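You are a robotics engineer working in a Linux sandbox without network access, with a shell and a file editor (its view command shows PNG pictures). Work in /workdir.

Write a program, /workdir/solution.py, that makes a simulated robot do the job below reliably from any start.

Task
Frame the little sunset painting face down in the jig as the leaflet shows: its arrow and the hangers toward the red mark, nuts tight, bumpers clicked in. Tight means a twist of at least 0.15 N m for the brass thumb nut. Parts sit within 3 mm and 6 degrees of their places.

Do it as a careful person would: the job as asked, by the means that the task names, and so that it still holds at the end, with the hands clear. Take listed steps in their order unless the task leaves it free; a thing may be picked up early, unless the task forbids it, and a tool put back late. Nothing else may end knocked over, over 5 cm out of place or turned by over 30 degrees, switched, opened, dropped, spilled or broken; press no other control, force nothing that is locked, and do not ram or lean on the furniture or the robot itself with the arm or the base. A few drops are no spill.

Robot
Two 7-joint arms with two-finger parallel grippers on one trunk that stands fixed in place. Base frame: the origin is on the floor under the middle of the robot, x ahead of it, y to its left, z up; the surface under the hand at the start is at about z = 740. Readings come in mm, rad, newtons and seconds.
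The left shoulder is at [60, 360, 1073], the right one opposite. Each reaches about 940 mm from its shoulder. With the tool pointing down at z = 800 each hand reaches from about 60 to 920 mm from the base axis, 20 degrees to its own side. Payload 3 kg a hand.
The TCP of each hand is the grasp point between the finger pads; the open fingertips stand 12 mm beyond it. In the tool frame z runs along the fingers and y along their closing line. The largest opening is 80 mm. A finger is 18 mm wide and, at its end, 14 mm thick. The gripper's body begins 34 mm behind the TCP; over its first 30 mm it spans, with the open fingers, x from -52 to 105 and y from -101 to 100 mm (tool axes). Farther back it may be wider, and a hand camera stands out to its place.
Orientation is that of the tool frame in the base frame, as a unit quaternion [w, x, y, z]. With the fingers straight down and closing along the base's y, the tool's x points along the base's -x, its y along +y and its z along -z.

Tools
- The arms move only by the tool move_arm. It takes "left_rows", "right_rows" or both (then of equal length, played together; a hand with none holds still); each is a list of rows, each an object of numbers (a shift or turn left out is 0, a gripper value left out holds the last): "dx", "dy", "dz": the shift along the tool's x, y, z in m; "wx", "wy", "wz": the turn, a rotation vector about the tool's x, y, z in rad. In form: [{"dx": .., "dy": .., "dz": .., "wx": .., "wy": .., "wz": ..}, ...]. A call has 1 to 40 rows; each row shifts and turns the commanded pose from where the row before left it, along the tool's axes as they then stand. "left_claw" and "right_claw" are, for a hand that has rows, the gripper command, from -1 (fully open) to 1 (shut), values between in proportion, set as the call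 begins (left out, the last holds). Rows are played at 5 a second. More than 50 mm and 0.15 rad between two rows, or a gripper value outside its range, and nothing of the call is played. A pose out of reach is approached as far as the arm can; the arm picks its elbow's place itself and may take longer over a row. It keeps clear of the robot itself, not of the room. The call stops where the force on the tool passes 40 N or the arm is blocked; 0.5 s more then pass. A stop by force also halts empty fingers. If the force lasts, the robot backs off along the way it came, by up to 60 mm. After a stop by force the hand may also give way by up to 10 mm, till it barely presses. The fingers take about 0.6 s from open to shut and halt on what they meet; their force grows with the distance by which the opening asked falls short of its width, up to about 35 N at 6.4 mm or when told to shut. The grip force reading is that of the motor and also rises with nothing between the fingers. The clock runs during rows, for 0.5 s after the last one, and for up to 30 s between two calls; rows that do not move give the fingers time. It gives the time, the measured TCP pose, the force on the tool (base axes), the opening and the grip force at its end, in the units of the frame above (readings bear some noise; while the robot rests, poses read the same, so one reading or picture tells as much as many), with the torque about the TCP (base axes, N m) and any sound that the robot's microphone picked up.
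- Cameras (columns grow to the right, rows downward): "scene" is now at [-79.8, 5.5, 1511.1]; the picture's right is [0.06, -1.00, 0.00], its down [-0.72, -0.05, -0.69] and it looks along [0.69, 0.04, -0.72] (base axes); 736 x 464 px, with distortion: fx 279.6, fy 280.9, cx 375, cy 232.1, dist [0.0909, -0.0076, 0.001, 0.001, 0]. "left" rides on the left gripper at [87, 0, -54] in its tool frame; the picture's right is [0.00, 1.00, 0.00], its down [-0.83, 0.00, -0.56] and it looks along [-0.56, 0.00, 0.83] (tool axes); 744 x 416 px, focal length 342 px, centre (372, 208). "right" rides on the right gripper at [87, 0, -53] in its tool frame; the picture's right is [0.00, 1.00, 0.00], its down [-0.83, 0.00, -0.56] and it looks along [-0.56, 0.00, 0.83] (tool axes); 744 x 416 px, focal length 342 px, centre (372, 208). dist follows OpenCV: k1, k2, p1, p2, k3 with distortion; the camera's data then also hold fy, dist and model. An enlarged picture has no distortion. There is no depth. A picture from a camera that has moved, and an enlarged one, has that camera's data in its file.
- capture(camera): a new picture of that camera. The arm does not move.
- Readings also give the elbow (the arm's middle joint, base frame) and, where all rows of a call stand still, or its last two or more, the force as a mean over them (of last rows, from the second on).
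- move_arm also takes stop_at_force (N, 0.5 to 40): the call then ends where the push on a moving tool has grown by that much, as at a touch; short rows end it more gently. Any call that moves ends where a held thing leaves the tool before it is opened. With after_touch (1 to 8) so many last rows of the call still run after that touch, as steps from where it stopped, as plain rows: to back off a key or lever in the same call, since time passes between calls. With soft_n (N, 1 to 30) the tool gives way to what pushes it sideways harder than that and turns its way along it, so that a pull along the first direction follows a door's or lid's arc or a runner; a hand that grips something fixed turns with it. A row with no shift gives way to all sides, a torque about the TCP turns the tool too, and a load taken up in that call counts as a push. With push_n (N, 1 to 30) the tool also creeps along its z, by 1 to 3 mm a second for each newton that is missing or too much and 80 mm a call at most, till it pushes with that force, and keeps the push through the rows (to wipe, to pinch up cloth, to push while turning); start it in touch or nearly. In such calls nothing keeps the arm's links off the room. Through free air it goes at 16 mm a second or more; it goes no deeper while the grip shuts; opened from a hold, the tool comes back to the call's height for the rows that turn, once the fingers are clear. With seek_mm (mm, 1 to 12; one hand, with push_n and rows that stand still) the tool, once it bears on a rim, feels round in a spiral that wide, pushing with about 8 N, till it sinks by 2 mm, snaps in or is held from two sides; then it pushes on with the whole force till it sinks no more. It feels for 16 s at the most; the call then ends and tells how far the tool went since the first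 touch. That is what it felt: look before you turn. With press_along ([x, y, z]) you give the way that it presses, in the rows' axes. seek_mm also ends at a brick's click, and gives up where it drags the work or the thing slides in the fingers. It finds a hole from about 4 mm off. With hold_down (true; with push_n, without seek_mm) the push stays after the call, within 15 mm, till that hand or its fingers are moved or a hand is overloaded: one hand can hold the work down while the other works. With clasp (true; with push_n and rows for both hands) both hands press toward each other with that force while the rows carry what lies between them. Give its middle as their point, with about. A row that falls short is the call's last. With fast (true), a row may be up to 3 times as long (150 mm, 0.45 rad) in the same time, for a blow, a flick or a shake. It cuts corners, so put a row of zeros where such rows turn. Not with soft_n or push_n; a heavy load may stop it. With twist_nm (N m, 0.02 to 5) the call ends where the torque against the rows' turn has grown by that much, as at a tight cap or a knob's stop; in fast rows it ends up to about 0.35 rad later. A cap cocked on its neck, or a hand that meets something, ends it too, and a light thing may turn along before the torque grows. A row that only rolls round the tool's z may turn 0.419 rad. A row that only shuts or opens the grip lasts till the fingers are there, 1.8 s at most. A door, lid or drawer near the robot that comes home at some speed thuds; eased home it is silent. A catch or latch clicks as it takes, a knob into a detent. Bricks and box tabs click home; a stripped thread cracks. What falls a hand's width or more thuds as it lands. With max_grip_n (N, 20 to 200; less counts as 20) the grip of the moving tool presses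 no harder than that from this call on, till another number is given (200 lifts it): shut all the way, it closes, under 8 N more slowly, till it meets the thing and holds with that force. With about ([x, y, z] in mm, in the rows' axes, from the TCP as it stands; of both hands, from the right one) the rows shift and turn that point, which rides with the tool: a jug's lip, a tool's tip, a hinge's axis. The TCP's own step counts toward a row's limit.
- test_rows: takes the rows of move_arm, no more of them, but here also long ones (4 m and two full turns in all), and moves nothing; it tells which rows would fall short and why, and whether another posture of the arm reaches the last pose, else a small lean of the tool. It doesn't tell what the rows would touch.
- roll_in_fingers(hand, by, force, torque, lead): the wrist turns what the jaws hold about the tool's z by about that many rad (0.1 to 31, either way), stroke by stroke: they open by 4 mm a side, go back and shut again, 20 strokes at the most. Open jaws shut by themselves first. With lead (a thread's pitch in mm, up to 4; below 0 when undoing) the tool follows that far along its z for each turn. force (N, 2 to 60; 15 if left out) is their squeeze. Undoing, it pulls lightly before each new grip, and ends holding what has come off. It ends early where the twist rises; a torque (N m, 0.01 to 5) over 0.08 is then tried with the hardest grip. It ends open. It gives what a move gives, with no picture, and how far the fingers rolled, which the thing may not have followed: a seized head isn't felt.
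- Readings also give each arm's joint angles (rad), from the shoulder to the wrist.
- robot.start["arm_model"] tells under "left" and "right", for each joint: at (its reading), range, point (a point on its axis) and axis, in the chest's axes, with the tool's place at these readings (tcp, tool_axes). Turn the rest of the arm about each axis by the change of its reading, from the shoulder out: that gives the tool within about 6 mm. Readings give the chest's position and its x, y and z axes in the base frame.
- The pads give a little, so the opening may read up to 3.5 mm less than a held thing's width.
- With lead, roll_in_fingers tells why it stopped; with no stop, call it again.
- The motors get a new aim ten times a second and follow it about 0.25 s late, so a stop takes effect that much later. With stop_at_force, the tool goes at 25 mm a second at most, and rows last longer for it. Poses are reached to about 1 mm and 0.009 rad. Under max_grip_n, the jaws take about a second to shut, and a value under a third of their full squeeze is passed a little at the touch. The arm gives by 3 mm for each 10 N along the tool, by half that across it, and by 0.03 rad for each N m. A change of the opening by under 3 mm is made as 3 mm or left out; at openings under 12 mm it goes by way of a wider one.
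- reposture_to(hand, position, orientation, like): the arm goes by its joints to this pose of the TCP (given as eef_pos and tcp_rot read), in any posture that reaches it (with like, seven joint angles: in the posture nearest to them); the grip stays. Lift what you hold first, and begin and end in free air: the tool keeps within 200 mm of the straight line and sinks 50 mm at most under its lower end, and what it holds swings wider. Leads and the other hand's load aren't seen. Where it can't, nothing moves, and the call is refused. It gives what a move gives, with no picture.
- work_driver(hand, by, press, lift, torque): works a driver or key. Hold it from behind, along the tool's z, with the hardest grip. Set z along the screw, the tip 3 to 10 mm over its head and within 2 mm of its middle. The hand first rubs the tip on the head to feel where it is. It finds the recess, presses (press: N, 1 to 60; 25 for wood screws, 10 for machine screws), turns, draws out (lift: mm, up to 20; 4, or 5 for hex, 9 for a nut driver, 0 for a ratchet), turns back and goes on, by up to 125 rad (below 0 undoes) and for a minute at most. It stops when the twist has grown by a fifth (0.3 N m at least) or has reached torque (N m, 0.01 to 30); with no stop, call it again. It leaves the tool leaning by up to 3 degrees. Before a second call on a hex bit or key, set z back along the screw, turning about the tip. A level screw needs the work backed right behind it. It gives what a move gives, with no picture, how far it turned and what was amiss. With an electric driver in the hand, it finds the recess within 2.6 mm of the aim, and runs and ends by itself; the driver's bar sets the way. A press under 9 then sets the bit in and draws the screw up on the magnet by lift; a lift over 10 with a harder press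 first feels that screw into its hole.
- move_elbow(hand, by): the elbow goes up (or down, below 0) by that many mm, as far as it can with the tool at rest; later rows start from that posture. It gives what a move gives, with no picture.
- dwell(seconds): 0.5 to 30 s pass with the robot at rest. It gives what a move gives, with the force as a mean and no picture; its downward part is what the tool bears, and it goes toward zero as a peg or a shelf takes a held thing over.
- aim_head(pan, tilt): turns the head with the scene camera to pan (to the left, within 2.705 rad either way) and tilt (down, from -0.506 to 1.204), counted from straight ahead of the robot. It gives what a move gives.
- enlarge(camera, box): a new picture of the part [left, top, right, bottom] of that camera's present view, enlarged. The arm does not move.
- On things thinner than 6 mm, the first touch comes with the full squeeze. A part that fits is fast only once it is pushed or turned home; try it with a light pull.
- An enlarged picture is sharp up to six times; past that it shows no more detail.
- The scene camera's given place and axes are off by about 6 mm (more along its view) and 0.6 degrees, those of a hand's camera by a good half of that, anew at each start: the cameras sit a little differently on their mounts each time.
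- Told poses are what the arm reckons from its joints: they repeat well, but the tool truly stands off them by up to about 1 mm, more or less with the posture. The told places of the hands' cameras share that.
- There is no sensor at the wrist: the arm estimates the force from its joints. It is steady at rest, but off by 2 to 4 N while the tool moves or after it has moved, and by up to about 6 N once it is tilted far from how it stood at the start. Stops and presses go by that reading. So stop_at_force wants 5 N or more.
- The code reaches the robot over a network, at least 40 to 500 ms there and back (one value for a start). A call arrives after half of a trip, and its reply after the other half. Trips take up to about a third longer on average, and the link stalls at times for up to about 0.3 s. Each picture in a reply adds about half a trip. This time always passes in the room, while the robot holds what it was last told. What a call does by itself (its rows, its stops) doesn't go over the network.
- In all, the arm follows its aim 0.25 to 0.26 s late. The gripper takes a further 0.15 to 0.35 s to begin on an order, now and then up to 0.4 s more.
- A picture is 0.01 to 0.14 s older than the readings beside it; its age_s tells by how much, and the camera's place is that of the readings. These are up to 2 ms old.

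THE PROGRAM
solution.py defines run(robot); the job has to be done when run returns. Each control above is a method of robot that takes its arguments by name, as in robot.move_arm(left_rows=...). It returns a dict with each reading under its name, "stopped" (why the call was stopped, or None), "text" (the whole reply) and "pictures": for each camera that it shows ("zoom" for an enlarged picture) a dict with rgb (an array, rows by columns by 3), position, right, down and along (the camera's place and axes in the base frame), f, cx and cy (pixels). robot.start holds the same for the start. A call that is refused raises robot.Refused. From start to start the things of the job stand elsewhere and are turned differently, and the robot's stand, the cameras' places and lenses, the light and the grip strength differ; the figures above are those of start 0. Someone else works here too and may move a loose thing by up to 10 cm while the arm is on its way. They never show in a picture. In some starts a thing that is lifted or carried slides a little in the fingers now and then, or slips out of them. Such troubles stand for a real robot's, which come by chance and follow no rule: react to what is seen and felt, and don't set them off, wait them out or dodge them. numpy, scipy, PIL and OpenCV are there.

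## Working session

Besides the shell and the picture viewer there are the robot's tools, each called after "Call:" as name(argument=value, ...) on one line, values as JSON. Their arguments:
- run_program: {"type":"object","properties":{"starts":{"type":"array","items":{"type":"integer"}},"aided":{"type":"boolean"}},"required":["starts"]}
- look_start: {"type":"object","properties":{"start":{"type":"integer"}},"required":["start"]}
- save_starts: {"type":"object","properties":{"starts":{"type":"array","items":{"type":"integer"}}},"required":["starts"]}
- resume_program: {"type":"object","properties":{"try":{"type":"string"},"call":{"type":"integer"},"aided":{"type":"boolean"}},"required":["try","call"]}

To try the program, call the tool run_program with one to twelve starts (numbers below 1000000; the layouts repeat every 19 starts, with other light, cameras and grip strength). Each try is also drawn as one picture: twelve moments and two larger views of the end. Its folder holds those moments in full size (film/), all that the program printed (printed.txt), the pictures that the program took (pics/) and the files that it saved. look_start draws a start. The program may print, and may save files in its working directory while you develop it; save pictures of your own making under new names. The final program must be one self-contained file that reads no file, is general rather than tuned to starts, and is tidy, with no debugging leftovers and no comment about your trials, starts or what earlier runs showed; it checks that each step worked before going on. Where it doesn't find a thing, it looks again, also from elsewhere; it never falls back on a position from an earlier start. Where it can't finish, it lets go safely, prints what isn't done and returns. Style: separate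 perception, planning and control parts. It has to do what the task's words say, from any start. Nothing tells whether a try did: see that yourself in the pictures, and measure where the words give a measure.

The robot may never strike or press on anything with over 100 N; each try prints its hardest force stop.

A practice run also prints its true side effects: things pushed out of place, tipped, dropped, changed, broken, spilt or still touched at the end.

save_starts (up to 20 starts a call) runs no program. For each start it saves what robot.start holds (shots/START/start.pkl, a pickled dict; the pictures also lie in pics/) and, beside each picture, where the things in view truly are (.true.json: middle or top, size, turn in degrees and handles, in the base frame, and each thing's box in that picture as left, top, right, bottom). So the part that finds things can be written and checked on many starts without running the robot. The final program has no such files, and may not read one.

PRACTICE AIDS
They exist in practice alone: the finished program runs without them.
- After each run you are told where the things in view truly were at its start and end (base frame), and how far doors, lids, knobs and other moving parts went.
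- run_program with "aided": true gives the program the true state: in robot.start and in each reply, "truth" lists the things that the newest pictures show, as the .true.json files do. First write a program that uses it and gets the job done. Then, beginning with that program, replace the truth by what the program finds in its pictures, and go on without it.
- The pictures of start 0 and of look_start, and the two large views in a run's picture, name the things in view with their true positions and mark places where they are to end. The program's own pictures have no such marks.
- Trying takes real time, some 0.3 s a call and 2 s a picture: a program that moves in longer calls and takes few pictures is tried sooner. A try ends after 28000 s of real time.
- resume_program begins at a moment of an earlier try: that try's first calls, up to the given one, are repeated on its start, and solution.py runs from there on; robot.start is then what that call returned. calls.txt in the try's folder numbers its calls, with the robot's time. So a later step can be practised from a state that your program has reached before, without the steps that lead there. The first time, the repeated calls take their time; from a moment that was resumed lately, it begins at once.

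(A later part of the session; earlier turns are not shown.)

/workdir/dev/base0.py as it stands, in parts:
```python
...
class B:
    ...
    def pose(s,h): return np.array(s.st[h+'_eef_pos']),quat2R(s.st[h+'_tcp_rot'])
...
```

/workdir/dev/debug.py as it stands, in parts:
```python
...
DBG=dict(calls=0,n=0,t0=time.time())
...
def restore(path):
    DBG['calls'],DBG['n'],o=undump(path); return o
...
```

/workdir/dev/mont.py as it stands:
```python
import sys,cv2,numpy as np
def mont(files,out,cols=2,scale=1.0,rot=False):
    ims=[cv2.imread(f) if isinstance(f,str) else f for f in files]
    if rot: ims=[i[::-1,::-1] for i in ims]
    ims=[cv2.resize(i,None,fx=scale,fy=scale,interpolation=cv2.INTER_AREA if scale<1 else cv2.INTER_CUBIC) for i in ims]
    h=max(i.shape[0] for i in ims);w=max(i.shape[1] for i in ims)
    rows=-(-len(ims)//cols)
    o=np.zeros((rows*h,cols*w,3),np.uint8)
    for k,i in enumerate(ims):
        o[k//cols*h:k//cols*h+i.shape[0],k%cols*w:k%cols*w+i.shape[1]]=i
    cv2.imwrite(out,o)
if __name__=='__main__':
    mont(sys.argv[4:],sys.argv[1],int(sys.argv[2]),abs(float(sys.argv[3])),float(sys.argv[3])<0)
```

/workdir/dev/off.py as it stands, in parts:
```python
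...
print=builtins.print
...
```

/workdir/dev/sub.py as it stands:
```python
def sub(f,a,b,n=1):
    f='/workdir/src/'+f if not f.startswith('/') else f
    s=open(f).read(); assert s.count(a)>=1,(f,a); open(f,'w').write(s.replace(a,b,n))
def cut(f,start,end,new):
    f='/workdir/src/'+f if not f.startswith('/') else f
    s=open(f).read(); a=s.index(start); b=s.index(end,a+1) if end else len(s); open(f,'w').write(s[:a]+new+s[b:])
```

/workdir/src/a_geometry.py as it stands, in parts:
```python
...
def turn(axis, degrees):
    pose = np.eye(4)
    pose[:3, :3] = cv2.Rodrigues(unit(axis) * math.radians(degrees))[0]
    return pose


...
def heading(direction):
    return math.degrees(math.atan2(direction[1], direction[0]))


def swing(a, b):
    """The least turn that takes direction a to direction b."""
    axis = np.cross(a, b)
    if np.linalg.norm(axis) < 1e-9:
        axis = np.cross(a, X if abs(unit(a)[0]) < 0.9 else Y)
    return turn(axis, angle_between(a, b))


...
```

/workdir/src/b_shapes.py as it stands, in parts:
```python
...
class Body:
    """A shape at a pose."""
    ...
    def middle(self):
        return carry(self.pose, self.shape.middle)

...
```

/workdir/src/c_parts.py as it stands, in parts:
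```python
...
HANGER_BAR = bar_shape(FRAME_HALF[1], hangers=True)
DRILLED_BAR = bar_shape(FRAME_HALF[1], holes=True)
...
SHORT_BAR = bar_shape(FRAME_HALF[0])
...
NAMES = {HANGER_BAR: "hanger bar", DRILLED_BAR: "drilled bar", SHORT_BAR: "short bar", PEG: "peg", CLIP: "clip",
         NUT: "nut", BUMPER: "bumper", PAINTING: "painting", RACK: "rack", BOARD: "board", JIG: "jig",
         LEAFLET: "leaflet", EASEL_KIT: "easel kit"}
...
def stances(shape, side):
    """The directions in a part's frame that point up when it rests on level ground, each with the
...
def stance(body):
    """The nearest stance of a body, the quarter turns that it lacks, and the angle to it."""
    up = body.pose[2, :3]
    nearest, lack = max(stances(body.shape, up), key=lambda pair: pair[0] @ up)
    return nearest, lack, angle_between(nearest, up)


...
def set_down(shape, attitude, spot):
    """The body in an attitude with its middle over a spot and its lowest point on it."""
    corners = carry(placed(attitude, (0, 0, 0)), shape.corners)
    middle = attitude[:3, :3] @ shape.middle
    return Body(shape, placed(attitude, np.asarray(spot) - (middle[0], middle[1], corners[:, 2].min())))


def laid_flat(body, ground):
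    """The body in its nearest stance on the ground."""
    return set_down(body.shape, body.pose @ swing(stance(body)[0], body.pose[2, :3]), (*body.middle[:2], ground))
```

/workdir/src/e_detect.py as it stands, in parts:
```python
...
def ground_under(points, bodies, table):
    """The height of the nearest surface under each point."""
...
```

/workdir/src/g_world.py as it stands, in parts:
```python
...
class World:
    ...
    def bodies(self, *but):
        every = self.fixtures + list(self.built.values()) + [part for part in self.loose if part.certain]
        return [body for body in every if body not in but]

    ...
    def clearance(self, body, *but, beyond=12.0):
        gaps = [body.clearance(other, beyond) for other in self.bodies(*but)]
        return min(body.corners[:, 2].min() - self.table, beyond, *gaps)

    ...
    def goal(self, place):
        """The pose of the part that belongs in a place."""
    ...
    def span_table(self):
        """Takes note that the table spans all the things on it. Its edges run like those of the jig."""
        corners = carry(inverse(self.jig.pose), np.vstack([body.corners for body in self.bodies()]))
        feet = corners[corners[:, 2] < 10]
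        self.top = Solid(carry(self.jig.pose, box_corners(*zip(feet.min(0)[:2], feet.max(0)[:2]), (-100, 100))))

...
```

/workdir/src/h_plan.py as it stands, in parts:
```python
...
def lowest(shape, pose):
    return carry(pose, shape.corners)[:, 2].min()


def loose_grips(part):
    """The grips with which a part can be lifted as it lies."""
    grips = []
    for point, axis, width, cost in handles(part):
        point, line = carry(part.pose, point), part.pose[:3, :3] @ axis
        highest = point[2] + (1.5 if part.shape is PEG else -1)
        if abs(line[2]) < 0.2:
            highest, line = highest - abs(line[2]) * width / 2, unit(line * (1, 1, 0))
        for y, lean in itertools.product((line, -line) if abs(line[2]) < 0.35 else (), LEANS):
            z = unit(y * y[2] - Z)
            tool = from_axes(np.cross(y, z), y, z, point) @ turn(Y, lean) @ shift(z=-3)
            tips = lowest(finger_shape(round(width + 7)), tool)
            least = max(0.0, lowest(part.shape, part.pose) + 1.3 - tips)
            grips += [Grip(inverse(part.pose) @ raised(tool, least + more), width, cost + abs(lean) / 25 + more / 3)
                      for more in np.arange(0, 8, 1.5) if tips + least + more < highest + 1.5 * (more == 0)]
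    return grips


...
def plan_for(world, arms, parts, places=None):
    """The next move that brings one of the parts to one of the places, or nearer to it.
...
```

```bash
cd /workdir && python3 - <<'EOF'
exec(open('/workdir/dev/sub.py').read())
sub('h_plan.py',"least = max(0.0, lowest(part.shape, part.pose) + 1.3 - tips)","least = max(0.0, lowest(part.shape, part.pose) + 1.3 + abs(lean) / 30 - tips)")
EOF
cat dev/dry.py; cat src/d_fit.py | sed -n 45,303p
```

```text
exec(open('/workdir/dev/off.py').read())
def dry(s):
    crew=restore(f'/workdir/dev/stock/{s}.pkl'); w=crew.world; log=[]; t0=time.time()
    for a in crew.arms: a.mishaps=[]
    for sh in LIES:
        for p in sorted([p for p in w.loose if p.shape is sh and p.certain],key=lambda p:-p.support)[KIT[sh]:]: p.support=0.5
    for p in w.loose:
        if p.shape in LIES and p.certain and p.views: p.pose=grounded(Match(p,p.support,1,1,np.array([p.support])),p.views,w.bodies(p),w.table).body.pose
    w.span_table()
    def co(crew,plan):
        p=plan.part
        if isinstance(plan,Drag):
            log.append(f"<DRAG {NAMES[p.shape]} {plan.way[:2].round()} {plan.arm.side[0]} lean{angle_between(plan.tool[:3,2],-Z):.0f} o{plan.opening:.0f}>"); b=Body(p.shape,shift(*plan.way)@p.pose); p.pose=laid_flat(b,ground_under(b.middle,w.bodies(p),w.table)).pose; return
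        if plan.place: w.loose.remove(p); w.built[plan.place]=Body(p.shape,plan.goal); w.fast.add(plan.place); log.append(NAMES[p.shape][0]+plan.arm.side[0])
        else:
            b=Body(p.shape,plan.goal); log.append(f"<{NAMES[p.shape]}{stance(p)[1]}.{stance(p)[2]:.0f}{plan.arm.side[0]}>"); p.pose=laid_flat(b,ground_under(b.middle,w.bodies(p),w.table)).pose
        if plan.place and p.shape in PROUD:
            b=w.built[plan.place]; plan_upright(w,crew.arms,b.middle+(b.shape.high[2]+FINGER_TIP)*Z if p.shape is not NUT else b.pose[:3,3]+15.5*Z,33 if p.shape is NUT else 0,b)
    def fp(crew,painting):
        hook=plan_hook(w,crew.arms,painting)
        if hook is None: raise Setback('no hook')
        if hook[2]: return co(crew,plan_for(w,crew.arms,hook[2]))
        w.loose.remove(painting); w.built['painting',0]=Body(PAINTING,w.goal(('painting',0))); log.append(f'PAINT{hook[0].side[0]}{hook[1]}')
    globals().update(carry_out=co,lift_painting=fp,search=lambda *a:False); DBG['sb']=0
    try:
        for _ in range(60):
            if not advance(crew): break
        else: log.append('LOOP')
    except (Setback,Stuck) as e: log.append(f'FAIL {e} {getattr(e,"point",None)}')
    print(s,f"{time.time()-t0:.0f}s",' '.join(log),flush=True)
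for s in map(int,sys.argv[1:]): dry(s)
        rays = self.rays(pixels)
        return self.eye + rays * ((height - self.eye[2]) / np.minimum(rays[..., 2:], -1e-3))

    def scale(self, points):
        """Pixels per mm at points."""
        return self.focal / np.maximum((points - self.eye) @ self.pose[:3, 2], 1.0)

    def shows(self, points, margin=3, screens=()):
        """Which points are in the picture and not behind something."""
        pixels = self.project(points)
        shown = np.all((pixels > margin) & (pixels < self.size - 1 - margin), axis=1)
        shown &= (points - self.eye) @ self.pose[:3, 2] > 20
        for body in (*self.screens, *screens):
            if shown.any():
                shown[shown] = ~body.hides(points[shown], self.eye)
        return shown

    def white(self):
        """The colour of the bright grey things in the picture."""
        pixels = self.image[::4, ::4].reshape(-1, 3)
        grey = pixels[pixels.min(1) > 0.72 * pixels.max(1)]
        if len(grey) < 50:
            return np.full(3, 220.0)
        return np.median(grey[grey.min(1) >= np.percentile(grey.min(1), 80)], axis=0)

    @property
    def balanced(self):
        return self.image / self.white.astype(np.float32)

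    def tints(self, points):
        """The colours at points, as shares of white."""
        return self.colours(self.project(points)) / self.white

    def colours(self, pixels):
        pixels = np.asarray(pixels, np.float32)
        if pixels.size == 0:
            return np.zeros(pixels.shape[:-1] + (3,), np.float32)
        grid = pixels.reshape(len(pixels), -1, 2)
        found = cv2.remap(self.image, grid, None, cv2.INTER_LINEAR, borderMode=cv2.BORDER_REPLICATE)
        return found.reshape(pixels.shape[:-1] + (3,))


class Mount:
    """Where a camera and the tool that carries it truly are, seen from the camera's told pose."""

    def __init__(self):
        self.correction = np.eye(4)
        self.tool = inverse(CAMERA)


class Trace:
    """The edges of a body as one view should show them."""

    def __init__(self, view, body, screens=()):
        self.view, self.body = view, body
        chosen, local, outline = body.shape.visible(carry(inverse(body.pose), view.eye))
        shown = view.shows(carry(body.pose, local), screens=screens)
        self.chosen, self.local, self.outline = chosen[shown], local[shown], outline[shown]
        self.points = carry(body.pose, self.local)
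        self.pixels = view.project(self.points)
        ahead = view.project(self.points + 0.1 * body.shape.tangents[self.chosen] @ body.pose[:3, :3].T)
        self.scale = view.scale(self.points)
        seen_length = np.linalg.norm(ahead - self.pixels, axis=1) / (0.1 * self.scale)
        self.along = unit(ahead - self.pixels)
        self.across = self.along[:, ::-1] * (-1, 1)
        self.weights = body.shape.weights[self.chosen] * np.minimum(1.0, seen_length)

    def search(self, reach_mm):
        """For each sample, the offset in pixels of the likeliest edge, and its contrast."""
        if not len(self.pixels):
            return np.zeros(0), np.zeros(0)
        reach = np.clip(reach_mm * self.scale, 1.5, 45)
        steps = np.arange(-math.ceil(reach.max()) - 2, math.ceil(reach.max()) + 3)
        lines = self.pixels[:, None] + steps[None, :, None] * self.across[:, None]
        width = np.clip(0.4 * self.body.shape.spacing * self.scale, 1.0, 5.0)[:, None] * self.along
        profile = sum(self.view.colours(lines + k * width[:, None]) for k in (-1, -0.5, 0, 0.5, 1)) / 5
        slope = np.linalg.norm(profile[:, 2:] - profile[:, :-2], axis=2)
        contrast = slope / (profile[:, 1:-1].mean(2) + 25)
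        before, here, after = slope[:, :-2], slope[:, 1:-1], slope[:, 2:]
        offsets = steps[2:-2] + 0.5 * (before - after) / np.minimum(before - 2 * here + after, -1e-6)
        peaks = (here >= before) & (here > after) & (np.abs(offsets) <= reach[:, None])
        merit = np.where(peaks, np.sqrt(contrast[:, 1:-1]), 0)
        merit *= np.exp(-0.5 * np.minimum((offsets / reach[:, None]) ** 2, 4) * 1.5)
        best = (np.arange(len(merit)), merit.argmax(1))
        found = merit[best] > 0
        return np.where(found, offsets[best], 0), np.where(found, contrast[:, 1:-1][best], 0)

    def pull(self):
        """How each sample's pixel moves across its edge when its point moves in the base frame."""
        pose = self.view.pose
        flat = (self.pixels - self.view.centre) / self.view.focal
        local = np.c_[self.across, -np.sum(self.across * flat, axis=1)] * self.scale[:, None]
        return local @ pose[:3, :3].T

    def body_slopes(self):
        pull = self.pull() @ self.body.pose[:3, :3]
        return np.c_[pull, np.cross(self.local, pull)]

    def camera_slopes(self):
        pose = self.view.pose
        pull = self.pull() @ pose[:3, :3]
        return -np.c_[pull, np.cross(carry(inverse(pose), self.points), pull)]

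    def trust(self, offsets, contrast, reach_mm):
        """The weight of each found edge in a fit, in 1 / pixels squared."""
        spread = np.maximum(0.45 * reach_mm * self.scale, 0.6)
        firm = np.clip((contrast - 0.02) / 0.12, 0, 1)
        return self.weights * firm / (1 + (offsets / spread) ** 2) / (0.5 + (0.15 * self.scale) ** 2)

    def agreement(self):
        """The length of the edges that show where they should, and of those that should show,
        each spread over the directions across them."""
        offsets, contrast = self.search(0.9)
        near = np.exp(-0.5 * (offsets / np.hypot(0.3 * self.scale, 0.5)) ** 2)
        lengths = self.weights * self.body.shape.spacing * np.where(self.outline, 1.0, 0.6)
        across = unit(self.pull()[:, :2])
        shown = lengths * near * np.clip((contrast - 0.025) / 0.06, 0, 1)
        return [(across.T * weights) @ across for weights in (shown, lengths)]


@dataclass
class Prior:
    """What is known of a pose beforehand: its spread along and about some axes, in mm and degrees."""
    pose: np.ndarray
    along: tuple = (30, 30, 30)
    about: tuple = (30, 30, 30)
    axes: np.ndarray = field(default_factory=lambda: np.eye(3))

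    def terms(self, body):
        """The normal equations that pull a step of the body toward the prior."""
        rotation, middle = body.pose[:3, :3], body.shape.middle
        error = np.r_[body.middle - carry(self.pose, middle),
                      Rotation.from_matrix(rotation @ self.pose[:3, :3].T).as_rotvec()]
        slopes = np.kron(np.eye(2), rotation)
        slopes[:3, 3:] = rotation @ np.cross(np.eye(3), middle).T
        whiten = np.kron(np.eye(2), self.axes.T) / np.r_[self.along, np.radians(self.about)][:, None]
        slopes = whiten @ slopes
        return slopes.T @ slopes, -slopes.T @ whiten @ error


def lying(pose, height=0.3):
    """The prior of a thing that lies on a level surface."""
    return Prior(pose, (50, 50, height), (0.02, 0.02, 60))


@dataclass
class Match:
    """A body fitted to views. support is the share of its edges that show, evidence their length in mm,
    balance how evenly they show in all directions, and supports the share in each view."""
    body: Body
    support: float
    evidence: float
    balance: float
    supports: np.ndarray

    @property
    def merit(self):
        return self.evidence * self.support ** 2

    @property
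    def credit(self):
        """The support, less what a bar owes to its long edges alone: they also show when it is off along them."""
        return self.support * (min(1.0, self.balance / 0.4) if self.body.shape in BARS else 1.0)


def fit(body, views, reaches, prior=None, screens=(), play=0.3, mounts=(), slacks=None):
    """Moves a copy of body, and the given mounts, till its edges lie on those in the views.
    Each view has a slack of about play mm, as the arm is not quite where it tells."""
    body, prior = Body(body.shape, body.pose), prior or Prior(body.pose)
    first = 6 + 6 * len(mounts)
    slacks = np.zeros((len(views), 3)) if slacks is None else np.array(slacks)

    def traces():
        return [Trace(view, Body(body.shape, shift(*slack) @ body.pose), screens) for view, slack in zip(views, slacks)]

    for reach in reaches:
        normal = np.diag(np.r_[np.zeros(6), np.tile([1 / 25] * 3 + [1e4] * 3, len(mounts)),
                               np.full(slacks.size, 1 / play ** 2)])
        right = -np.diag(normal) * np.concatenate(
            [np.zeros(6), *(step_of(mount.correction) for mount in mounts), slacks.ravel()])
        normal[:6, :6], right[:6] = prior.terms(body)
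        for k, trace in enumerate(traces()):
            offsets, contrast = trace.search(reach)
            slopes = np.zeros((len(offsets), len(right)))
            slopes[:, :6] = trace.body_slopes()
            slopes[:, first + 3 * k:first + 3 * k + 3] = trace.pull()
            if trace.view.mount in mounts:
                slopes[:, 6 + 6 * mounts.index(trace.view.mount):][:, :6] = trace.camera_slopes()
            weighted = slopes.T * trace.trust(offsets, contrast, reach)
            normal += weighted @ slopes
            right += weighted @ offsets
        step = np.linalg.solve(normal, right)
        body.pose = body.pose @ nudge(step[:6])
        for k, mount in enumerate(mounts):
            mount.correction = mount.correction @ nudge(step[6 + 6 * k:12 + 6 * k])
        slacks += step[first:].reshape(-1, 3)
    tallies = np.array([trace.agreement() for trace in traces()]) + 1e-6 * np.eye(2) * [[[[0]], [[1]]]]
    shown, expected = np.trace(tallies, axis1=2, axis2=3).T
    shares = np.linalg.eigvals(np.linalg.solve(*tallies.sum(0)[::-1])).real
    return Match(body, shown.sum() / expected.sum(), shown.sum(), shares.min() / max(shares.max(), 1e-6),
                 shown / expected)


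class EdgeField:
    """How strongly a square of a view shows an edge in each of eight directions."""

    def __init__(self, view, point, radius, density):
        scale = view.scale(point)
        self.zoom = min(1.0, density / scale)
        self.half = math.ceil(radius * scale * self.zoom) + 2
        self.centre = view.project(point)
        size = 2 * self.half + 1
        source = cv2.GaussianBlur(view.rgb, (0, 0), 0.7 / self.zoom) if self.zoom < 0.9 else view.image
        warp = np.c_[np.eye(2) * self.zoom, self.half - self.zoom * self.centre]
        patch = cv2.warpAffine(source, warp, (size, size), borderMode=cv2.BORDER_REPLICATE)
        dx, dy = (cv2.Sobel(patch, cv2.CV_32F, *order, scale=0.25) for order in ((1, 0), (0, 1)))
        xx, xy, yy = (np.sum(a * b, axis=2) for a, b in ((dx, dx), (dx, dy), (dy, dy)))
        slopes = np.array([np.sqrt(np.maximum(c * c * xx + 2 * c * s * xy + s * s * yy, 0))
                           for c, s in circle(1, sides=16)[:8].tolist()]) / (patch.mean(2) + 25)
        strength = np.clip((slopes - 1.5 * np.roll(slopes, 4, axis=0) - 0.01) / 0.12, 0, 1) ** 0.7
        self.strength = np.array([cv2.GaussianBlur(layer, (0, 0), 0.6) for layer in strength]).ravel()
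        self.size = size

    def scores(self, trace, shifts):
        """The mean strength under a trace for each shift of it, in pixels of this field."""
        keep = slice(None, None, 1 + len(trace.pixels) // 160)
        x, y = np.round((trace.pixels[keep] - self.centre) * self.zoom + self.half).astype(int).T
        layer = np.round(np.arctan2(*trace.across[keep].T[::-1]) * 8 / np.pi).astype(int) % 8
        places = ((layer * self.size + y) * self.size + x)[:, None] + shifts @ (1, self.size)
        weights = trace.weights[keep] * np.where(trace.outline[keep], 1.0, 0.6)
        return weights @ self.strength.take(places, mode="clip") / (weights.sum() + 3)


def slid(view, bodies, reach, screens=(), density=2.0):
    """Slides each body level, by up to reach mm, to where its edges show best. Returns pairs of score and body."""
    point = np.mean([body.middle for body in bodies], axis=0)
    radius = max(1.15 * body.shape.radius + np.linalg.norm(body.middle - point) for body in bodies)
    edges = EdgeField(view, point, radius + reach, density)
    span = math.ceil(reach * view.scale(point) * edges.zoom)
    shifts = np.argwhere(np.hypot(*np.mgrid[-span:span + 1, -span:span + 1]) <= span) - span
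    found = []
    for body in bodies:
        trace = Trace(view, body, screens)
        scores = edges.scores(trace, shifts)
        middle = body.middle
        offset = view.onto(view.project(middle) + shifts[scores.argmax()] / edges.zoom, middle[2]) - middle
        found.append((scores.max(), Body(body.shape, shift(*offset) @ body.pose)))
    return found


def best_first(pairs):
    return sorted(pairs, key=lambda pair: -pair[0])


def hunt(view, bodies, reach, screens=(), density=2.0):
    return best_first(slid(view, bodies, reach, screens, density))
```

```bash
cd /workdir && cat src/e_detect.py
```

```text
# =============================================================================
# Perception: finding things.
# =============================================================================

def blobs(mask, least):
    """The pixels of each patch of a mask that has at least so many."""
    count, labels, stats, _ = cv2.connectedComponentsWithStats(mask.astype(np.uint8))
    return [np.argwhere(labels == k)[:, ::-1] for k in range(1, count) if stats[k, cv2.CC_STAT_AREA] >= least]


def opened(mask, size):
    return cv2.morphologyEx(mask.astype(np.uint8), cv2.MORPH_OPEN, np.ones((size, size), np.uint8))


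def footprint(view, pixels, height):
    """The smallest rectangle round pixels on a level plane: its pose, x along its short side, and its sides."""
    (x, y), sides, angle = cv2.minAreaRect(view.onto(pixels, height)[:, :2].astype(np.float32))
    return shift(x, y, height) @ turn(Z, angle + 90 * (sides[0] > sides[1])), sorted(sides)


def find_jig(view, height):
    """The jig, found by its green felt, which is paler in some lights than in others."""
    red, green, blue = view.balanced.transpose(2, 0, 1)
    matches = []
    for over_red, over_blue in ((1.02, 1.05), (1.06, 1.01), (1.1, 0.95), (0.97, 1.1)):
        felt = (green > over_red * red) & (green > over_blue * blue) & (green < 0.8)
        for pixels in blobs(opened(felt, 5), 3000):
            pose, sides = footprint(view, pixels, height)
            for guess in (pose, pose @ turn(Z, 180)) if 130 < sides[0] < 230 and 170 < sides[1] < 290 else ():
                match = fit(Body(JIG, guess), [view], (14, 10, 8, 6, 4, 3, 2, 1.5), lying(guess, 10))
                mark = view.tints(carry(match.body.pose, [(106, 0, 0)]))[0]
                if match.support > 0.3 and mark[0] > 1.6 * mark[1] and mark[2] > 0.75 * mark[1]:
                    matches.append(match)
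    return max(matches, key=lambda match: match.support).body if matches else None


def calibrate(jig, views):
    """Fits the jig and the mounts of the cameras to views from many sides."""
    views = [view for view in views if len(Trace(view, jig).chosen) > 250]
    mounts = list({view.mount: None for view in views})
    for reach, depths in ((14, (-12, -8, -4, 0, 4, 8, 12)), (6, (-3, 0, 3))):
        slacks = []
        for view in views:
            sight = unit(jig.middle - view.eye)
            best = hunt(view, [Body(JIG, shift(*depth * sight) @ jig.pose) for depth in depths], reach)[0][1]
            slacks.append(best.middle - jig.middle)
        match = fit(jig, views, (3, 2, 2, 1.5, 1, 1), lying(jig.pose, 10), mounts=mounts, slacks=slacks)
        jig = match.body
    return match


def calibrate_fingers(view):
    """Finds where the fingers truly are in a view of them."""
    bare = copy.copy(view)
    bare.opening = None
    fingers = Body(finger_shape(round(view.opening)), view.tool)
    match = fit(fingers, [bare], (2, 1.5, 1, 0.7, 0.5, 0.4), Prior(view.tool, (2, 2, 2), (0.02,) * 3), play=0.01)
    if match.support > 0.5:
        view.mount.tool = inverse(view.told) @ placed(view.tool, match.body.pose[:3, 3])


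def locate(view, views, guesses, reach, screens=(), tries=2):
    """The best fit of a large thing that lies within reach of one of the guesses."""
    found = hunt(view, guesses, reach, screens, density=min(1.0, 30 / reach))[:tries]
    coarse = (reach / 12,) if reach > 40 else ()
    views = [other for other in views if len(Trace(other, found[0][1], screens).chosen) > 30] or [view]
    matches = [fit(body, views, coarse + (4, 3, 2, 1.5, 1), lying(body.pose, 1), screens) for _, body in found]
    return max(matches, key=lambda match: match.evidence * match.support)


def clear_of(view, bodies):
    """The mask of the pixels that none of the bodies, nor a finger, covers."""
    mask = np.ones(view.rgb.shape[:2], np.uint8)
    for body in (*view.screens, *bodies):
        for solid in body.shape.solids:
            corners = carry(body.pose, solid.corners)
            if np.all((corners - view.eye) @ view.pose[:3, 2] > 5):
                cv2.fillConvexPoly(mask, cv2.convexHull(np.round(view.project(corners)).astype(np.int32)), 0)
    return mask > 0


def patches(views, test, height, short, long, covered=(), least=800):
    """The footprints of the patches whose colour passes a test and whose sides lie in the given ranges."""
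    for view in views:
        mask = test(*view.balanced.transpose(2, 0, 1)) & clear_of(view, covered)
        for pixels in blobs(opened(mask, 5 if least > 200 else 2), least):
            pose, sides = footprint(view, pixels, height)
            if short[0] < sides[0] < short[1] and long[0] < sides[1] < long[1]:
                yield view, pose, sides


def aslant(match, views, known, table):
    """The fit of a large thing that may lean on what lies under it, if that shows better than the given one."""
    best, screens = match, screening(known)
    ground = [body for body in known if body.clearance(match.body) < 30]
    views = [view for view in views if len(Trace(view, match.body, screens).chosen) > 30] or views
    for _ in range(2):
        fits = [fit(start, views, (5, 4, 3, 2, 1.5, 1, 1), Prior(start.pose, (30, 30, 4), (4, 4, 30)), screens)
                for start in (best.body, rested(best.body, ground, table))]
        best = max(best, *fits, key=lambda each: each.support)
    return best if best.support > match.support + 0.07 else match


def set_on(shape, attitude, spot, known, table):
    """A large thing at rest over a spot, on whatever lies there."""
    ground = [body for body in known if body.shape not in (*LIES, LEAFLET)]
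    return rested(set_down(shape, attitude, (*spot[:2], ground_under(spot + 20 * Z, ground, table))), ground, table)


def turned(body, degrees):
    """The body turned about the vertical through its middle."""
    return Body(body.shape, shift(*body.middle) @ turn(Z, degrees) @ shift(*-body.middle) @ body.pose)


def fit_bar(view, views, patch, sides, up, ground, known, table):
    """The fit of a bar that lies along a dark patch on some ground, with a given direction of it up."""
    attitudes = [(shape, patch @ turn(Z, yaw) @ swing(up, Z)) for shape in (PLAIN_BAR, SHORT_BAR) for yaw in (90, 270)]
    floor = np.r_[patch[:2, 3], ground_under((*patch[:2, 3], table + 5), ground, table)]
    guesses = [set_down(shape, attitude, floor) for shape, attitude in attitudes]
    guesses += [set_on(shape, attitude, patch[:3, 3], ground, table) for shape, attitude in attitudes if ground]
    guesses = [turned(guess, yaw) for guess in guesses for yaw in np.arange(-9, 10, 1.5)]
    match = locate(view, views, guesses, max(sides[0] / 2, abs(230 - sides[1]) / 2) + 8, screening(known), tries=4)
    match = aslant(match, views, known, table) if 0.15 < match.support < 0.65 else match
    return named_bar(match, views, known) if match.support > 0.35 else match


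def find_bars(views, known, table, wanted):
    """The fits of the dark bars, the best first. Those that stand free on the table are the easiest to find."""
    def dark(red, green, blue):
        return (red + green + blue < 1.5) & (green < 1.03 * red) & (blue > 0.6 * red)

    def fitted(view, patch, sides, ground):
        matches = []
        for up, lack in stances(PLAIN_BAR, Z):
            if not matches or matches[0][0] < 0.65:
                match = fit_bar(view, views, patch, sides, up, ground, others, table)
                matches.append((match.support * (match.balance > 0.6) - 0.1 * lack, match))
        return best_first(matches)[0]

    bars, others = [], list(known)
    leaflets = [body for body in known if body.shape is LEAFLET]
    for widest, height, flats in ((70, 10, (JIG, BOARD)), (130, 10, (JIG, BOARD)), (90, 25, ())):
        for view in views if any(sum(body.shape is shape for body in others) < KIT[shape] for shape in BARS) else ():
            covered = screening(others) + [body for body in known if body.shape in flats]
            for _, patch, sides in patches([view], dark, table + height, (15, widest), (90, 330), covered):
                if wanted(patch[:3, 3]) and view.shows(patch[None, :3, 3], screens=leaflets)[0]:
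                    score, match = fitted(view, patch, sides, () if flats else others)
                    if score > 0.45 and wanted(match.body.middle) and not any(map(match.body.overlaps, others)):
                        bars.append(match)
                        others.append(match.body)
    return sorted(bars, key=lambda match: -match.support)


def named_bar(match, views, known):
    """Tells the bars apart: the short ones by their ends, the long ones by the brass of the hangers.
    These hardly show on a bar that lies on its side, which then is the one not known to be elsewhere."""
    other, screens = PLAIN_BAR if match.body.shape is SHORT_BAR else SHORT_BAR, screening(known)
    poses = [match.body.pose @ shift(side * np.ptp(FRAME_HALF)) for side in (-1, 1)]
    match = max([match] + [fit(Body(other, pose), views, (3, 2, 1.5, 1), lying(pose, 1), screens) for pose in poses],
                key=lambda each: each.support)
    if match.body.shape is PLAIN_BAR:
        points = carry(match.body.pose, np.vstack([ring(circle(5, x, y, 8), z) for x, y, z in HANGERS]))
        tints = np.vstack([view.tints(points[view.shows(points)]) for view in views])
        brass = np.sum(tints[:, 2] < 0.6 * tints[:, 1]) > 0.4 * len(tints)
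        if stance(match.body)[1]:
            brass = not any(body.shape is HANGER_BAR for body in known)
        match.body.shape = HANGER_BAR if brass else DRILLED_BAR
    return match


def find_painting(views, table):
    """The painting face up on its rack. Its sky is pink and its sea blue."""
    def vivid(red, green, blue):
        colours = np.stack([red, green, blue])
        paint = (blue > 1.15 * green) | (blue > 1.4 * red) | (red > 2 * green)
        paint &= colours.max(0) > 1.25 * colours.min(0)
        return cv2.morphologyEx(paint.astype(np.uint8), cv2.MORPH_CLOSE, np.ones((9, 9), np.uint8)) > 0

    foot = table + RACK.high[2]
    for view, pose, _ in patches(views, vivid, foot + PAINTING_THICKNESS, (95, 165), (150, 220)):
        guesses = [set_down(PAINTING, pose @ turn(Z, yaw) @ turn(X, 180), (*pose[:2, 3], foot)) for yaw in range(-8, 9)]
        match = locate(view, views, guesses, 25)
        if match.support > 0.4:
            points = carry(match.body.pose, [(x, y, 0) for x in (-40, -30, 30, 40) for y in range(-75, 76, 15)])
            tints = view.tints(points)
            warmth = tints[:, 0] / tints.sum(1)
            sea, sky = (np.median(half) for half in np.split(warmth, 2))
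            return Body(PAINTING, match.body.pose @ turn(Z, 180 * (sea > sky)))
    return None


def find_painting_back(views, known, table):
    """The painting face down, found by its red arrow."""
    def red_ink(red, green, blue):
        return (red > 1.8 * green) & (blue > 0.75 * green)

    for view, pose, _ in patches(views, red_ink, table + 35, (8, 24), (40, 75), least=60):
        guesses = [set_on(PAINTING, pose @ turn(Z, yaw), pose[:3, 3], ground, table)
                   for yaw in (90, 270) for ground in (known, [body for body in known if body.shape is JIG])]
        match = locate(view, views, [turned(guess, yaw) for guess in guesses for yaw in range(-12, 13, 2)], 20, tries=4)
        match = aslant(match, views, known, table)
        flanks = view.tints(carry(match.body.pose, [(x, y, PAINTING_THICKNESS) for x in (12, -12) for y in (-4, 4)]))
        redness = flanks[:, 0] / flanks[:, 1]
        if match.support > 0.45:
            return Body(PAINTING, match.body.pose @ turn(Z, 180 * (redness[2:].sum() > redness[:2].sum())))
    return None


def find_board(views, table, screens):
    """The wooden board on which some of the parts lie."""
    def wooden(red, green, blue):
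        return (red > 1.15 * green) & (green > 1.25 * blue)

    for view, pose, _ in patches(views, wooden, table + 8, (120, 200), (200, 300), screens):
        guesses = [set_down(BOARD, pose @ turn(Z, flip + yaw), (*pose[:2, 3], table))
                   for flip in (0, 180) for yaw in range(-8, 9)]
        match = locate(view, views, guesses, 30, screens)
        if match.support > 0.4:
            return match.body
    return None


def find_leaflet(view, jig):
    """The leaflet, which leans back somewhere behind the jig."""
    guesses = [Body(LEAFLET, jig.pose @ shift(x, y, -JIG_THICKNESS) @ turn(Z, yaw) @ turn(Y, -60))
               for x in range(160, 341, 30) for y in range(-200, 201, 50) for yaw in range(-20, 21, 4)]
    matches = [locate(view, [view], [turned(guess, yaw) for yaw in range(-4, 5)], 15)
               for _, guess in hunt(view, guesses, 32, density=0.45)[:6]]
    match = max(matches, key=lambda match: match.support)
    return match.body if match.support > 0.38 else None


def find_easel_kit(views, jig):
    """The things of the next work place, which begins to the left of the bars."""
    guesses = [Body(EASEL_KIT, jig.pose @ shift(x, y, -JIG_THICKNESS) @ turn(Z, yaw))
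               for x in range(-120, 121, 20) for y in range(560, 721, 20) for yaw in (-2, 0, 2)]
    views = sorted(views, key=lambda view: -view.eye[1])[:2]
    match = max((locate(view, views, guesses, 15) for view in views), key=lambda match: match.merit)
    return match.body if match.support > 0.3 else None


def ground_under(points, bodies, table):
    """The height of the nearest surface under each point."""
    points = np.asarray(points, float)
    ground = np.full(points.shape[:-1], table)
    for body in bodies:
        for solid in body.shape.solids:
            if np.linalg.norm((points - carry(body.pose, solid.middle))[..., :2], axis=-1).min() < solid.radius:
                planes = solid.planes @ inverse(body.pose)
                rise = np.where(np.abs(planes[:, 2]) < 1e-6, 1e-6, planes[:, 2])
                heights = -(points[..., :2] @ planes[:, :2].T + planes[:, 3]) / rise
                top, bottom = heights[..., rise > 0].min(-1), heights[..., rise < 0].max(-1)
                ground = np.where((bottom < top) & (bottom < points[..., 2]), np.maximum(ground, top), ground)
    return ground[()]


def rested(body, bodies, table):
    """A body as it comes to rest over the same spot, tipping where the ground is uneven."""
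    middle, attitude, step = body.middle, placed(body.pose, (0, 0, 0)), 6.0
    spokes = body.shape.feelers - body.shape.middle
    while step > 0.5:
        attitudes = np.array([attitude] + [turn(axis, step) @ attitude for axis in ring(circle(1, sides=8), 0)])
        points = middle + spokes @ attitudes[:, :3, :3].transpose(0, 2, 1)
        lifts = np.max(ground_under(points + 6 * Z, bodies, table) - points[..., 2], axis=1)
        best = lifts.argmin() if lifts.min() < lifts[0] - 0.01 else 0
        attitude, step = attitudes[best], step if best else step / 3
    return Body(body.shape, placed(attitude, middle + lifts[0] * Z) @ shift(*-body.shape.middle))


def screening(bodies):
    """Those of the bodies that stand high enough to hide a part."""
    return [body for body in bodies if body.shape not in (JIG, BOARD, LEAFLET)]


def odd_spots(view, known, table):
    """The places on the ground where a view shows edges of several directions that no known body accounts for."""
    scale = view.scale(view.onto(view.size / 2, table))
    dx, dy = (cv2.Sobel(view.image, cv2.CV_32F, *order, scale=0.25) for order in ((1, 0), (0, 1)))
    xx, xy, yy = (np.sum(a * b, axis=2) for a, b in ((dx, dx), (dx, dy), (dy, dy)))
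    firm = np.clip((np.sqrt(xx + yy) / (view.image.mean(2) + 25) - 0.04) / 0.08, 0, 1)
    patterned = [body for body in known if body.shape in (*LIES, LEAFLET, EASEL_KIT) or body.pose[2, 2] < 0]
    free = clear_of(view, patterned).astype(np.uint8)
    for body in known:
        trace = Trace(view, body)
        half = trace.along * (0.6 * body.shape.spacing * trace.scale)[:, None]
        dashes = np.stack([trace.pixels - half, trace.pixels + half], 1)
        cv2.polylines(free, np.round(dashes).astype(np.int32), False, 0)
    weight = firm * cv2.erode(free, np.ones((2 * round(0.8 * scale + 1) + 1,) * 2, np.uint8)) / (xx + yy + 1e-6)
    xx, xy, yy = (cv2.GaussianBlur(weight * term, (0, 0), 6 * scale) for term in (xx, xy, yy))
    oddness = scale * ((xx + yy) / 2 - np.hypot((xx - yy) / 2, xy))
    spots = []
    for y, x in np.argwhere((oddness == ndimage.maximum_filter(oddness, round(12 * scale))) & (oddness > 0.11)):
        ray = view.onto(np.tile((x, y), (45, 1)), table + np.arange(52.0, 7, -1)[:, None])
        ground = ground_under(ray, known, table)
        first = np.argmax(ground >= ray[:, 2] - 8.01)
        spots.append((oddness[y, x], np.r_[ray[first, :2], ground[first]]))
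    return spots


def colour_class(tints, sheen=0.0):
    """Which kinds of part could have each of these colours. A sheen makes a bright yellow so much paler."""
    red, green, blue = tints.T
    yellow = (blue < (0.62 + sheen * (green > 0.55)) * green) & (green > 0.68 * red) & (green < 1.08 * red)
    glare = (tints.min(1) > 0.7) & (blue < 1.02 * green)
    return {PEG: yellow, NUT: yellow | glare & (green > 1.0),
            CLIP: (tints.min(1) > 0.78 * tints.max(1)) & (green > 0.5),
            BUMPER: (blue > 0.45 * green) & (blue < 0.9 * green) & (green > 0.58 * red) & (green < 0.92 * red)}


def colour_support(body, views, screens=(), points=None, sheen=0.0):
    """The share of a body's inner points, or of the given ones, that show in its own colour."""
    points = body.inner if points is None else points
    tints = np.vstack([view.tints(points[view.shows(points, screens=screens)]) for view in views])
    return np.mean(colour_class(tints, sheen)[body.shape]) if len(tints) else 0.0


def coloured_top(body, views, screens):
    """Whether a level body's colour shows where its top should be."""
    points = body.inner
    points[:, 2] = body.corners[:, 2].max()
    return colour_support(body, views, screens, points, sheen=0.14) > 0.6


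def propped(views, body, ground, table, screens):
    """The score and body that suit the views best when a part is let lean on the edges near it."""
    for yaws, radii in (((-14, -7, 0, 7, 14), (3, 6)), ((-3, 0, 3), (1.5,))):
        middle = body.middle
        offsets = np.vstack([np.zeros(3)] + [ring(circle(radius, sides=6), 0) for radius in radii])
        bodies = [rested(Body(body.shape, shift(*middle + offset) @ turn(Z, yaw) @ shift(*-middle) @ body.pose),
                         ground, table) for yaw in yaws for offset in offsets]
        scores = np.mean([[score for score, _ in slid(view, bodies, 1.5, screens)] for view in views[:3]], axis=0)
        body = bodies[scores.argmax()]
    return scores.max(), body


def unsunk(match, views, known, table):
    """The given fit or, if that has sunk into the ground, the best one on the ground."""
    body, sight = match.body, match.body.middle - views[0].eye
    foot = body.corners[body.corners[:, 2].argmin()]
    probes = np.array([(x, y, max(z, table) + 3) for x, y, z in (foot, body.middle)])
    depth = ground_under(probes, [other for other in known if other.shape not in LIES], table).min() - foot[2]
    if depth < 2.5:
        return match
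    pose = shift(*sight * depth / sight[2]) @ body.pose
    return fit(Body(body.shape, pose), views, (2, 1.5, 1, 0.7), Prior(pose, (5, 5, 0.05), (1, 1, 15)), screening(known))


def grounded(match, views, known, table):
    """The fit of the same body at rest on what lies under it, unless the views show it propped up."""
    ground = [other for other in known if other.shape not in LIES and other.clearance(match.body) < 12]
    body, sight = match.body, match.body.middle - views[0].eye
    for _ in range(2):
        rise = rested(body, ground, table).middle[2] - body.middle[2]
        body = Body(body.shape, shift(*sight * rise / sight[2]) @ body.pose)
    rest = rested(body, ground, table)
    if stance(rest)[2] < 2:
        rest = laid_flat(rest, ground_under(rest.middle, ground, table))
    rise = rest.middle[2] - match.body.middle[2]
    if angle_apart(rest.pose, match.body.pose) < 12 and abs(rise) < 10:
        settled = fit(rest, views, (2, 1.5, 1, 0.7, 0.5), lying(rest.pose, 0.02), screening(known))
        if settled.support > np.mean(match.supports[:len(views)]) - 0.12:
            return settled
    return match


def recognise(views, spot, shapes, known, table, reach):
    """The best fit of a small part near a spot on the ground, or None. views[0] is searched."""
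    screens = screening(known)
    ground = [body for body in known if body.shape not in LIES and body.gap(spot[None], 50) < 50]

    def fitted(found):
        for _, body in best_first(found)[:3]:
            match = fit(body, views, (3, 2.5, 2, 1.5, 1, 1), Prior(body.pose, (5, 5, 2), (8, 8, 15)), screens)
            match = unsunk(match, views, known, table)
            match.support *= min(1.0, colour_support(match.body, views, screens) / 0.6)
            match.support *= min(1.0, match.evidence / (3.5 * body.shape.radius))
            yield match

    matches = []
    for shape in shapes:
        found = []
        for tip, headings in LIES[shape]:
            guesses = [set_down(shape, turn(Z, yaw) @ tip, spot) for yaw in headings]
            ranked = hunt(views[0], guesses, reach, screens, density=1.6)
            found += ranked[:1] + [pair for pair in ranked if angle_apart(pair[1].pose, ranked[0][1].pose) > 90][:1]
        found = [pair for pair in found if pair[0] > 0.2 and colour_support(pair[1], views[:1], screens) > 0.35]
        flat = list(fitted(found))
        if shape not in ROUND and 0.3 < max((match.support for match in flat), default=0) < 0.75:
            uneven = [body for _, body in best_first(found)[:4]
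                      if np.abs(ground_under(body.corners + 6 * Z, ground, table) - spot[2]).max() > 2]
            matches += fitted([propped(views, body, ground, table, screens) for body in uneven])
        matches += flat
    return max(matches, key=lambda match: match.merit, default=None)


def views_of(point, views, screens, most=4):
    """The views that show a place best, one for each camera position."""
    around = point + ring(circle(16, sides=8), 6)
    ranked = []
    for view in views:
        share = np.mean(view.shows(around, screens=screens))
        if share > 0.3:
            ranked.append((share ** 2 * view.scale(point) * unit(view.eye - point)[2], view))
    chosen = []
    for _, view in best_first(ranked):
        if all(np.linalg.norm(view.eye - other.eye) > 20 for other in chosen):
            chosen.append(view)
    return chosen[:most]


def find_small(views, known, table, wanted):
    """The fits of the small parts that the views show beside the known bodies, the best first."""
    spots = best_first(pair for view in views for pair in odd_spots(view, known, table))
    matches, tried, screens = [], [], screening(known)
    rings = [centre for body in known if body.shape is HANGER_BAR for centre in carry(body.pose, HANGERS)]
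    for _, spot in spots:
        if not wanted(spot) or any(np.linalg.norm(spot - other) < 9 for other in tried):
            continue
        tried.append(spot)
        chosen = views_of(spot, views, screens)
        if chosen and not any(match.body.gap(spot[None] + 6 * Z) < 4 for match in matches if match.support > 0.6):
            classes = colour_class(chosen[0].tints(spot + np.vstack([ring(circle(r, sides=12), 8) for r in (3, 6, 9)])))
            match = recognise(chosen, spot, [shape for shape in LIES if classes[shape].mean() > 0.07], known, table, 17)
            if (match and match.support > 0.4 and match.balance > 0.45 and not any(map(match.body.overlaps, known))
                    and all(np.linalg.norm(match.body.middle - centre) > 11 for centre in rings)):
                match.body = grounded(match, chosen, known, table).body
                matches.append(match)
    kept = []
    for match in sorted(matches, key=lambda match: -match.merit):
        if not any(match.body.overlaps(other.body) for other in kept):
            kept.append(match)
    return kept


def two_faced(body, view):
    """Whether a part looks much the same in a view when it is turned over."""
    if body.shape is CLIP:
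        return stance(body)[1] != 1 and angle_between(view.eye - body.middle, Z) < 12
    return body.shape is NUT and stance(body)[1] == 1


def wrong_way_up(body, view):
    """Whether a body is a nut that lies flat with its other face up. The boss shows as rings round the hole."""
    if body.shape is not NUT or abs(body.pose[2, 2]) < 0.95:
        return False
    top = body.corners[:, 2].max()
    points = np.array([ring(circle(radius, *body.middle[:2], 24), top) for radius in np.arange(4, 8.1, 0.5)])
    shades = view.colours(view.project(points)).mean(2)
    ringed = np.median(np.abs(np.diff(shades, axis=0)).max(0) / (shades.mean(0) + 25)) > 0.08
    return ringed != (body.pose[2, 2] < 0)


def refit(views, body, known, table, thorough):
    """The fit of a loose thing that should lie about where body does. views[0] is the newest.
    A thorough search also tries the other ways in which it could lie."""
    view, screens = views[0], screening(known)
    if body.shape in LIES:
        guess = hunt(view, [body], 4, screens)[0][1]
        match = fit(guess, views, (2, 1.5, 1, 0.7), Prior(body.pose, (5, 5, 1), (4, 4, 15)), screens, play=0.6)
        match = unsunk(match, views, known, table)
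        spot = np.r_[body.middle[:2], ground_under(body.middle, known, table)]
        other = thorough and recognise(views, spot, [body.shape], known, table, 15)
        doubtful = match.support > 0.5 and two_faced(body, view)
        if other and other.merit > match.merit * (2 if doubtful else 1):
            match = other
        if thorough and wrong_way_up(match.body, view):
            guess = set_down(NUT, match.body.pose @ turn(X, 180), np.r_[match.body.middle[:2], spot[2]])
            match = fit(guess, views, (3, 2, 1.5, 1, 0.7), lying(guess.pose), screens, play=0.6)
    else:
        match = locate(view, [view], [body], 12 if thorough else 6, screens)
        match = aslant(match, [view], known, table) if match.support < 0.7 else match
    match = grounded(match, [view], known, table)
    match.support = match.supports[0]
    match.body.pose = alike(match.body, body.pose)
    return match


def sighted(view, body, screens, along=(1.5, 1.5, 0.02), about=(0.02, 0.02, 0.3)):
    """A known body as it shows from the present posture of an arm."""
    return fit(body, [view], (2.5, 2, 1.5, 1, 0.7, 0.5), Prior(body.pose, along, about), screens, play=0.01)


def held(view, guess):
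    """The fit of a part in the fingers. If the view says so, it has slid along the pads or turned between them."""
    tool = view.tool

    def worth(match):
        """A large turn is unlikely. A bar's long edges show wherever it has slid to, so its others count for more."""
        evenness = (1 + match.balance) / 2 if guess.shape in BARS else 1
        return match.support * evenness - angle_apart(match.body.pose, guess.pose) / 200

    def fitted(pose, reaches, sinking, tilting, *moves):
        """The best of the fits that start from a pose moved along x and z of the tool, and turned about its y."""
        matches = []
        for x, z, tilt in itertools.product(*moves):
            start = tool @ shift(x, 0, z) @ turn(Y, tilt) @ inverse(tool) @ pose
            prior = Prior(start, (2, 0.1, sinking), (0.1, tilting, 0.5), tool[:3, :3])
            matches.append(fit(Body(guess.shape, start), [view], reaches + (1, 0.7, 0.7, 0.5, 0.4), prior, play=0.01))
        return max(matches, key=worth)

    if guess.shape in LIES:
        firm = fitted(guess.pose, (2, 1.5), 0.02, 0.1 if guess.shape in ROUND else 1.0, [0], [0], [0])
        loose = fitted(guess.pose, (3, 2, 1.5), 3, 4, [0], [0], [0])
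        if max(firm.support, loose.support) < 0.7:
            loose = fitted(guess.pose, (3, 2, 1.5), 3, 4, (0, -5, 5), (0, 4), (0, -8, 8))
    else:
        tilts = np.arange(-4, 4.1, 0.8)
        firm = loose = fitted(guess.pose, (1,), 0.05, 0.2, (0, -2, 2), [0], tilts)
        if worth(firm) < 0.8:
            rough = fitted(guess.pose, (3, 2, 1.5), 3, 4, (0, -6, 6, -12, 12, -20, 20), (0, 4, 9, 14), (0, -8, 8))
            loose = fitted(rough.body.pose, (1,), 3, 0.2, [0], [0], tilts)
    return loose if worth(loose) > worth(firm) + 0.07 else firm
```

```bash
cd /workdir && cat > /tmp/t13.py <<'EOF'
exec(open('/workdir/dev/off.py').read())
rng=np.random.default_rng(int(sys.argv[1]))
ok=0;n=0
for it in range(14):
    s=int(rng.integers(19)); crew=restore(f'/workdir/dev/stock/{s}.pkl'); w=crew.world; w.span_table(); DBG['sb']=0
    for a in crew.arms: a.mishaps=[]
    order=[(HANGER_BAR,0),(DRILLED_BAR,2),(SHORT_BAR,1),(SHORT_BAR,3)]; k=int(rng.integers(4))
    for sh,pl in order[:k]:
        w.loose.remove(min((p for p in w.loose if p.shape is sh),key=lambda p:p.middle[1])); w.built['bar',pl]=Body(sh,w.goal(('bar',pl)))
    sh,pl=order[k]; p=min((p for p in w.loose if p.shape is sh),key=lambda p:p.middle[1])
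    src=p.middle.copy(); dst=w.goal(('bar',pl))[:3,3]
    for _ in range(200):
        up=stances(sh,Z)[1+rng.integers(2)][0]; pt=src+(dst-src)*rng.uniform(0,1)**2+np.r_[rng.normal(0,25,2),0]
        g=ground_under(np.r_[pt[:2],w.table+5],[w.jig],w.table)
        b=set_down(sh,turn(Z,rng.uniform(0,360))@swing(up,Z),np.r_[pt[:2],g+0.1])
        if min(b.clearance(o) for o in w.bodies(p))>0: break
    else: continue
    p.pose=b.pose; t=time.time(); steps=[]; res='LOOP'
    try:
        for _ in range(5):
            plan=plan_for(w,crew.arms,[p],[('bar',pl)])
            if plan.place: res='ok'; break
            q=plan.part; bb=Body(q.shape,plan.goal); q.pose=laid_flat(bb,ground_under(bb.middle,w.bodies(q),w.table)).pose; steps.append(f"{NAMES[q.shape]} w{plan.grip.width} ->{stance(q)[1]}")
    except Setback as e: res='FAIL'
    print(s,NAMES[sh],'inner' if up[1]<0 else 'outer',b.middle.round(),'stud',round(heading(b.pose[:3,2])),round(g-w.table),res,steps,f"{time.time()-t:.0f}s",flush=True)
EOF
(python3 /tmp/t13.py 1 > /tmp/o1.txt 2>&1 & python3 /tmp/t13.py 2 > /tmp/o2.txt 2>&1; wait); cat /tmp/o1.txt /tmp/o2.txt
```

```text
8 short bar inner [437. 440. 749.] stud -118 0 ok ['short bar w5.0 ->0'] 1s
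18 drilled bar outer [637. 281. 755.] stud 94 0 ok ['drilled bar w5.0 ->0'] 1s
18 short bar outer [619. 403. 755.] stud 122 0 ok ['short bar w5.0 ->0'] 1s
16 hanger bar inner [640. 627. 749.] stud 29 0 ok ['hanger bar w5.0 ->1', 'hanger bar w5.0 ->0'] 2s
5 hanger bar inner [675.  65. 762.] stud 35 12 ok ['hanger bar w5.0 ->0'] 1s
2 short bar outer [669. 466. 757.] stud 160 0 ok ['short bar w5.0 ->0'] 1s
15 short bar inner [571. 325. 750.] stud 162 0 ok ['short bar w5.0 ->1', 'short bar w5.0 ->0'] 1s
0 short bar inner [656. 602. 750.] stud -133 0 ok ['short bar w5.0 ->0'] 1s
14 short bar inner [734. 364. 749.] stud -167 0 ok ['short bar w5.0 ->1', 'short bar w5.0 ->0'] 1s
9 short bar inner [707. 414. 750.] stud -161 0 ok ['short bar w5.0 ->1', 'short bar w5.0 ->0'] 2s
8 drilled bar outer [474. 216. 768.] stud -47 12 ok ['drilled bar w5.0 ->0'] 1s
12 short bar outer [521. 359. 756.] stud 5 0 ok ['short bar w5.0 ->0'] 1s
14 drilled bar outer [766. 239. 755.] stud 77 0 ok ['drilled bar w5.0 ->0'] 1s
0 short bar inner [653. 600. 750.] stud 112 0 ok ['short bar w5.0 ->0'] 1s
15 drilled bar inner [596. 242. 750.] stud 97 0 ok ['drilled bar w5.0 ->1', 'drilled bar w5.0 ->0'] 3s
16 short bar outer [437. 524. 756.] stud 91 0 ok ['short bar w5.0 ->0'] 1s
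1 drilled bar inner [620. 305. 750.] stud 105 0 ok ['drilled bar w5.0 ->1', 'drilled bar w5.0 ->0'] 1s
18 short bar outer [647.  65. 767.] stud 17 12 ok ['short bar w5.0 ->0'] 1s
9 hanger bar inner [780. 498. 750.] stud -109 0 ok ['hanger bar w5.0 ->1', 'hanger bar w5.0 ->0'] 4s
15 drilled bar outer [625. 221. 756.] stud -125 0 FAIL [] 2s
17 short bar inner [512. 651. 750.] stud -109 0 ok ['short bar w5.0 ->0'] 1s
11 short bar inner [530. 273. 750.] stud 81 0 ok ['short bar w5.0 ->0'] 1s
15 drilled bar inner [531. 176. 762.] stud 145 12 ok ['drilled bar w5.0 ->0'] 1s
17 drilled bar outer [486. 168. 769.] stud -100 12 ok ['drilled bar w5.0 ->0'] 1s
10 short bar outer [784. 545. 756.] stud 144 0 ok ['short bar w5.0 ->1', 'short bar w5.0 ->0'] 2s
1 short bar outer [581. 438. 756.] stud -121 0 ok ['short bar w5.0 ->0'] 1s
2 hanger bar inner [763. 141. 762.] stud -114 12 ok ['hanger bar w5.0 ->0'] 1s
5 short bar inner [616. 307. 749.] stud 151 0 ok ['short bar w5.0 ->0'] 1s
```

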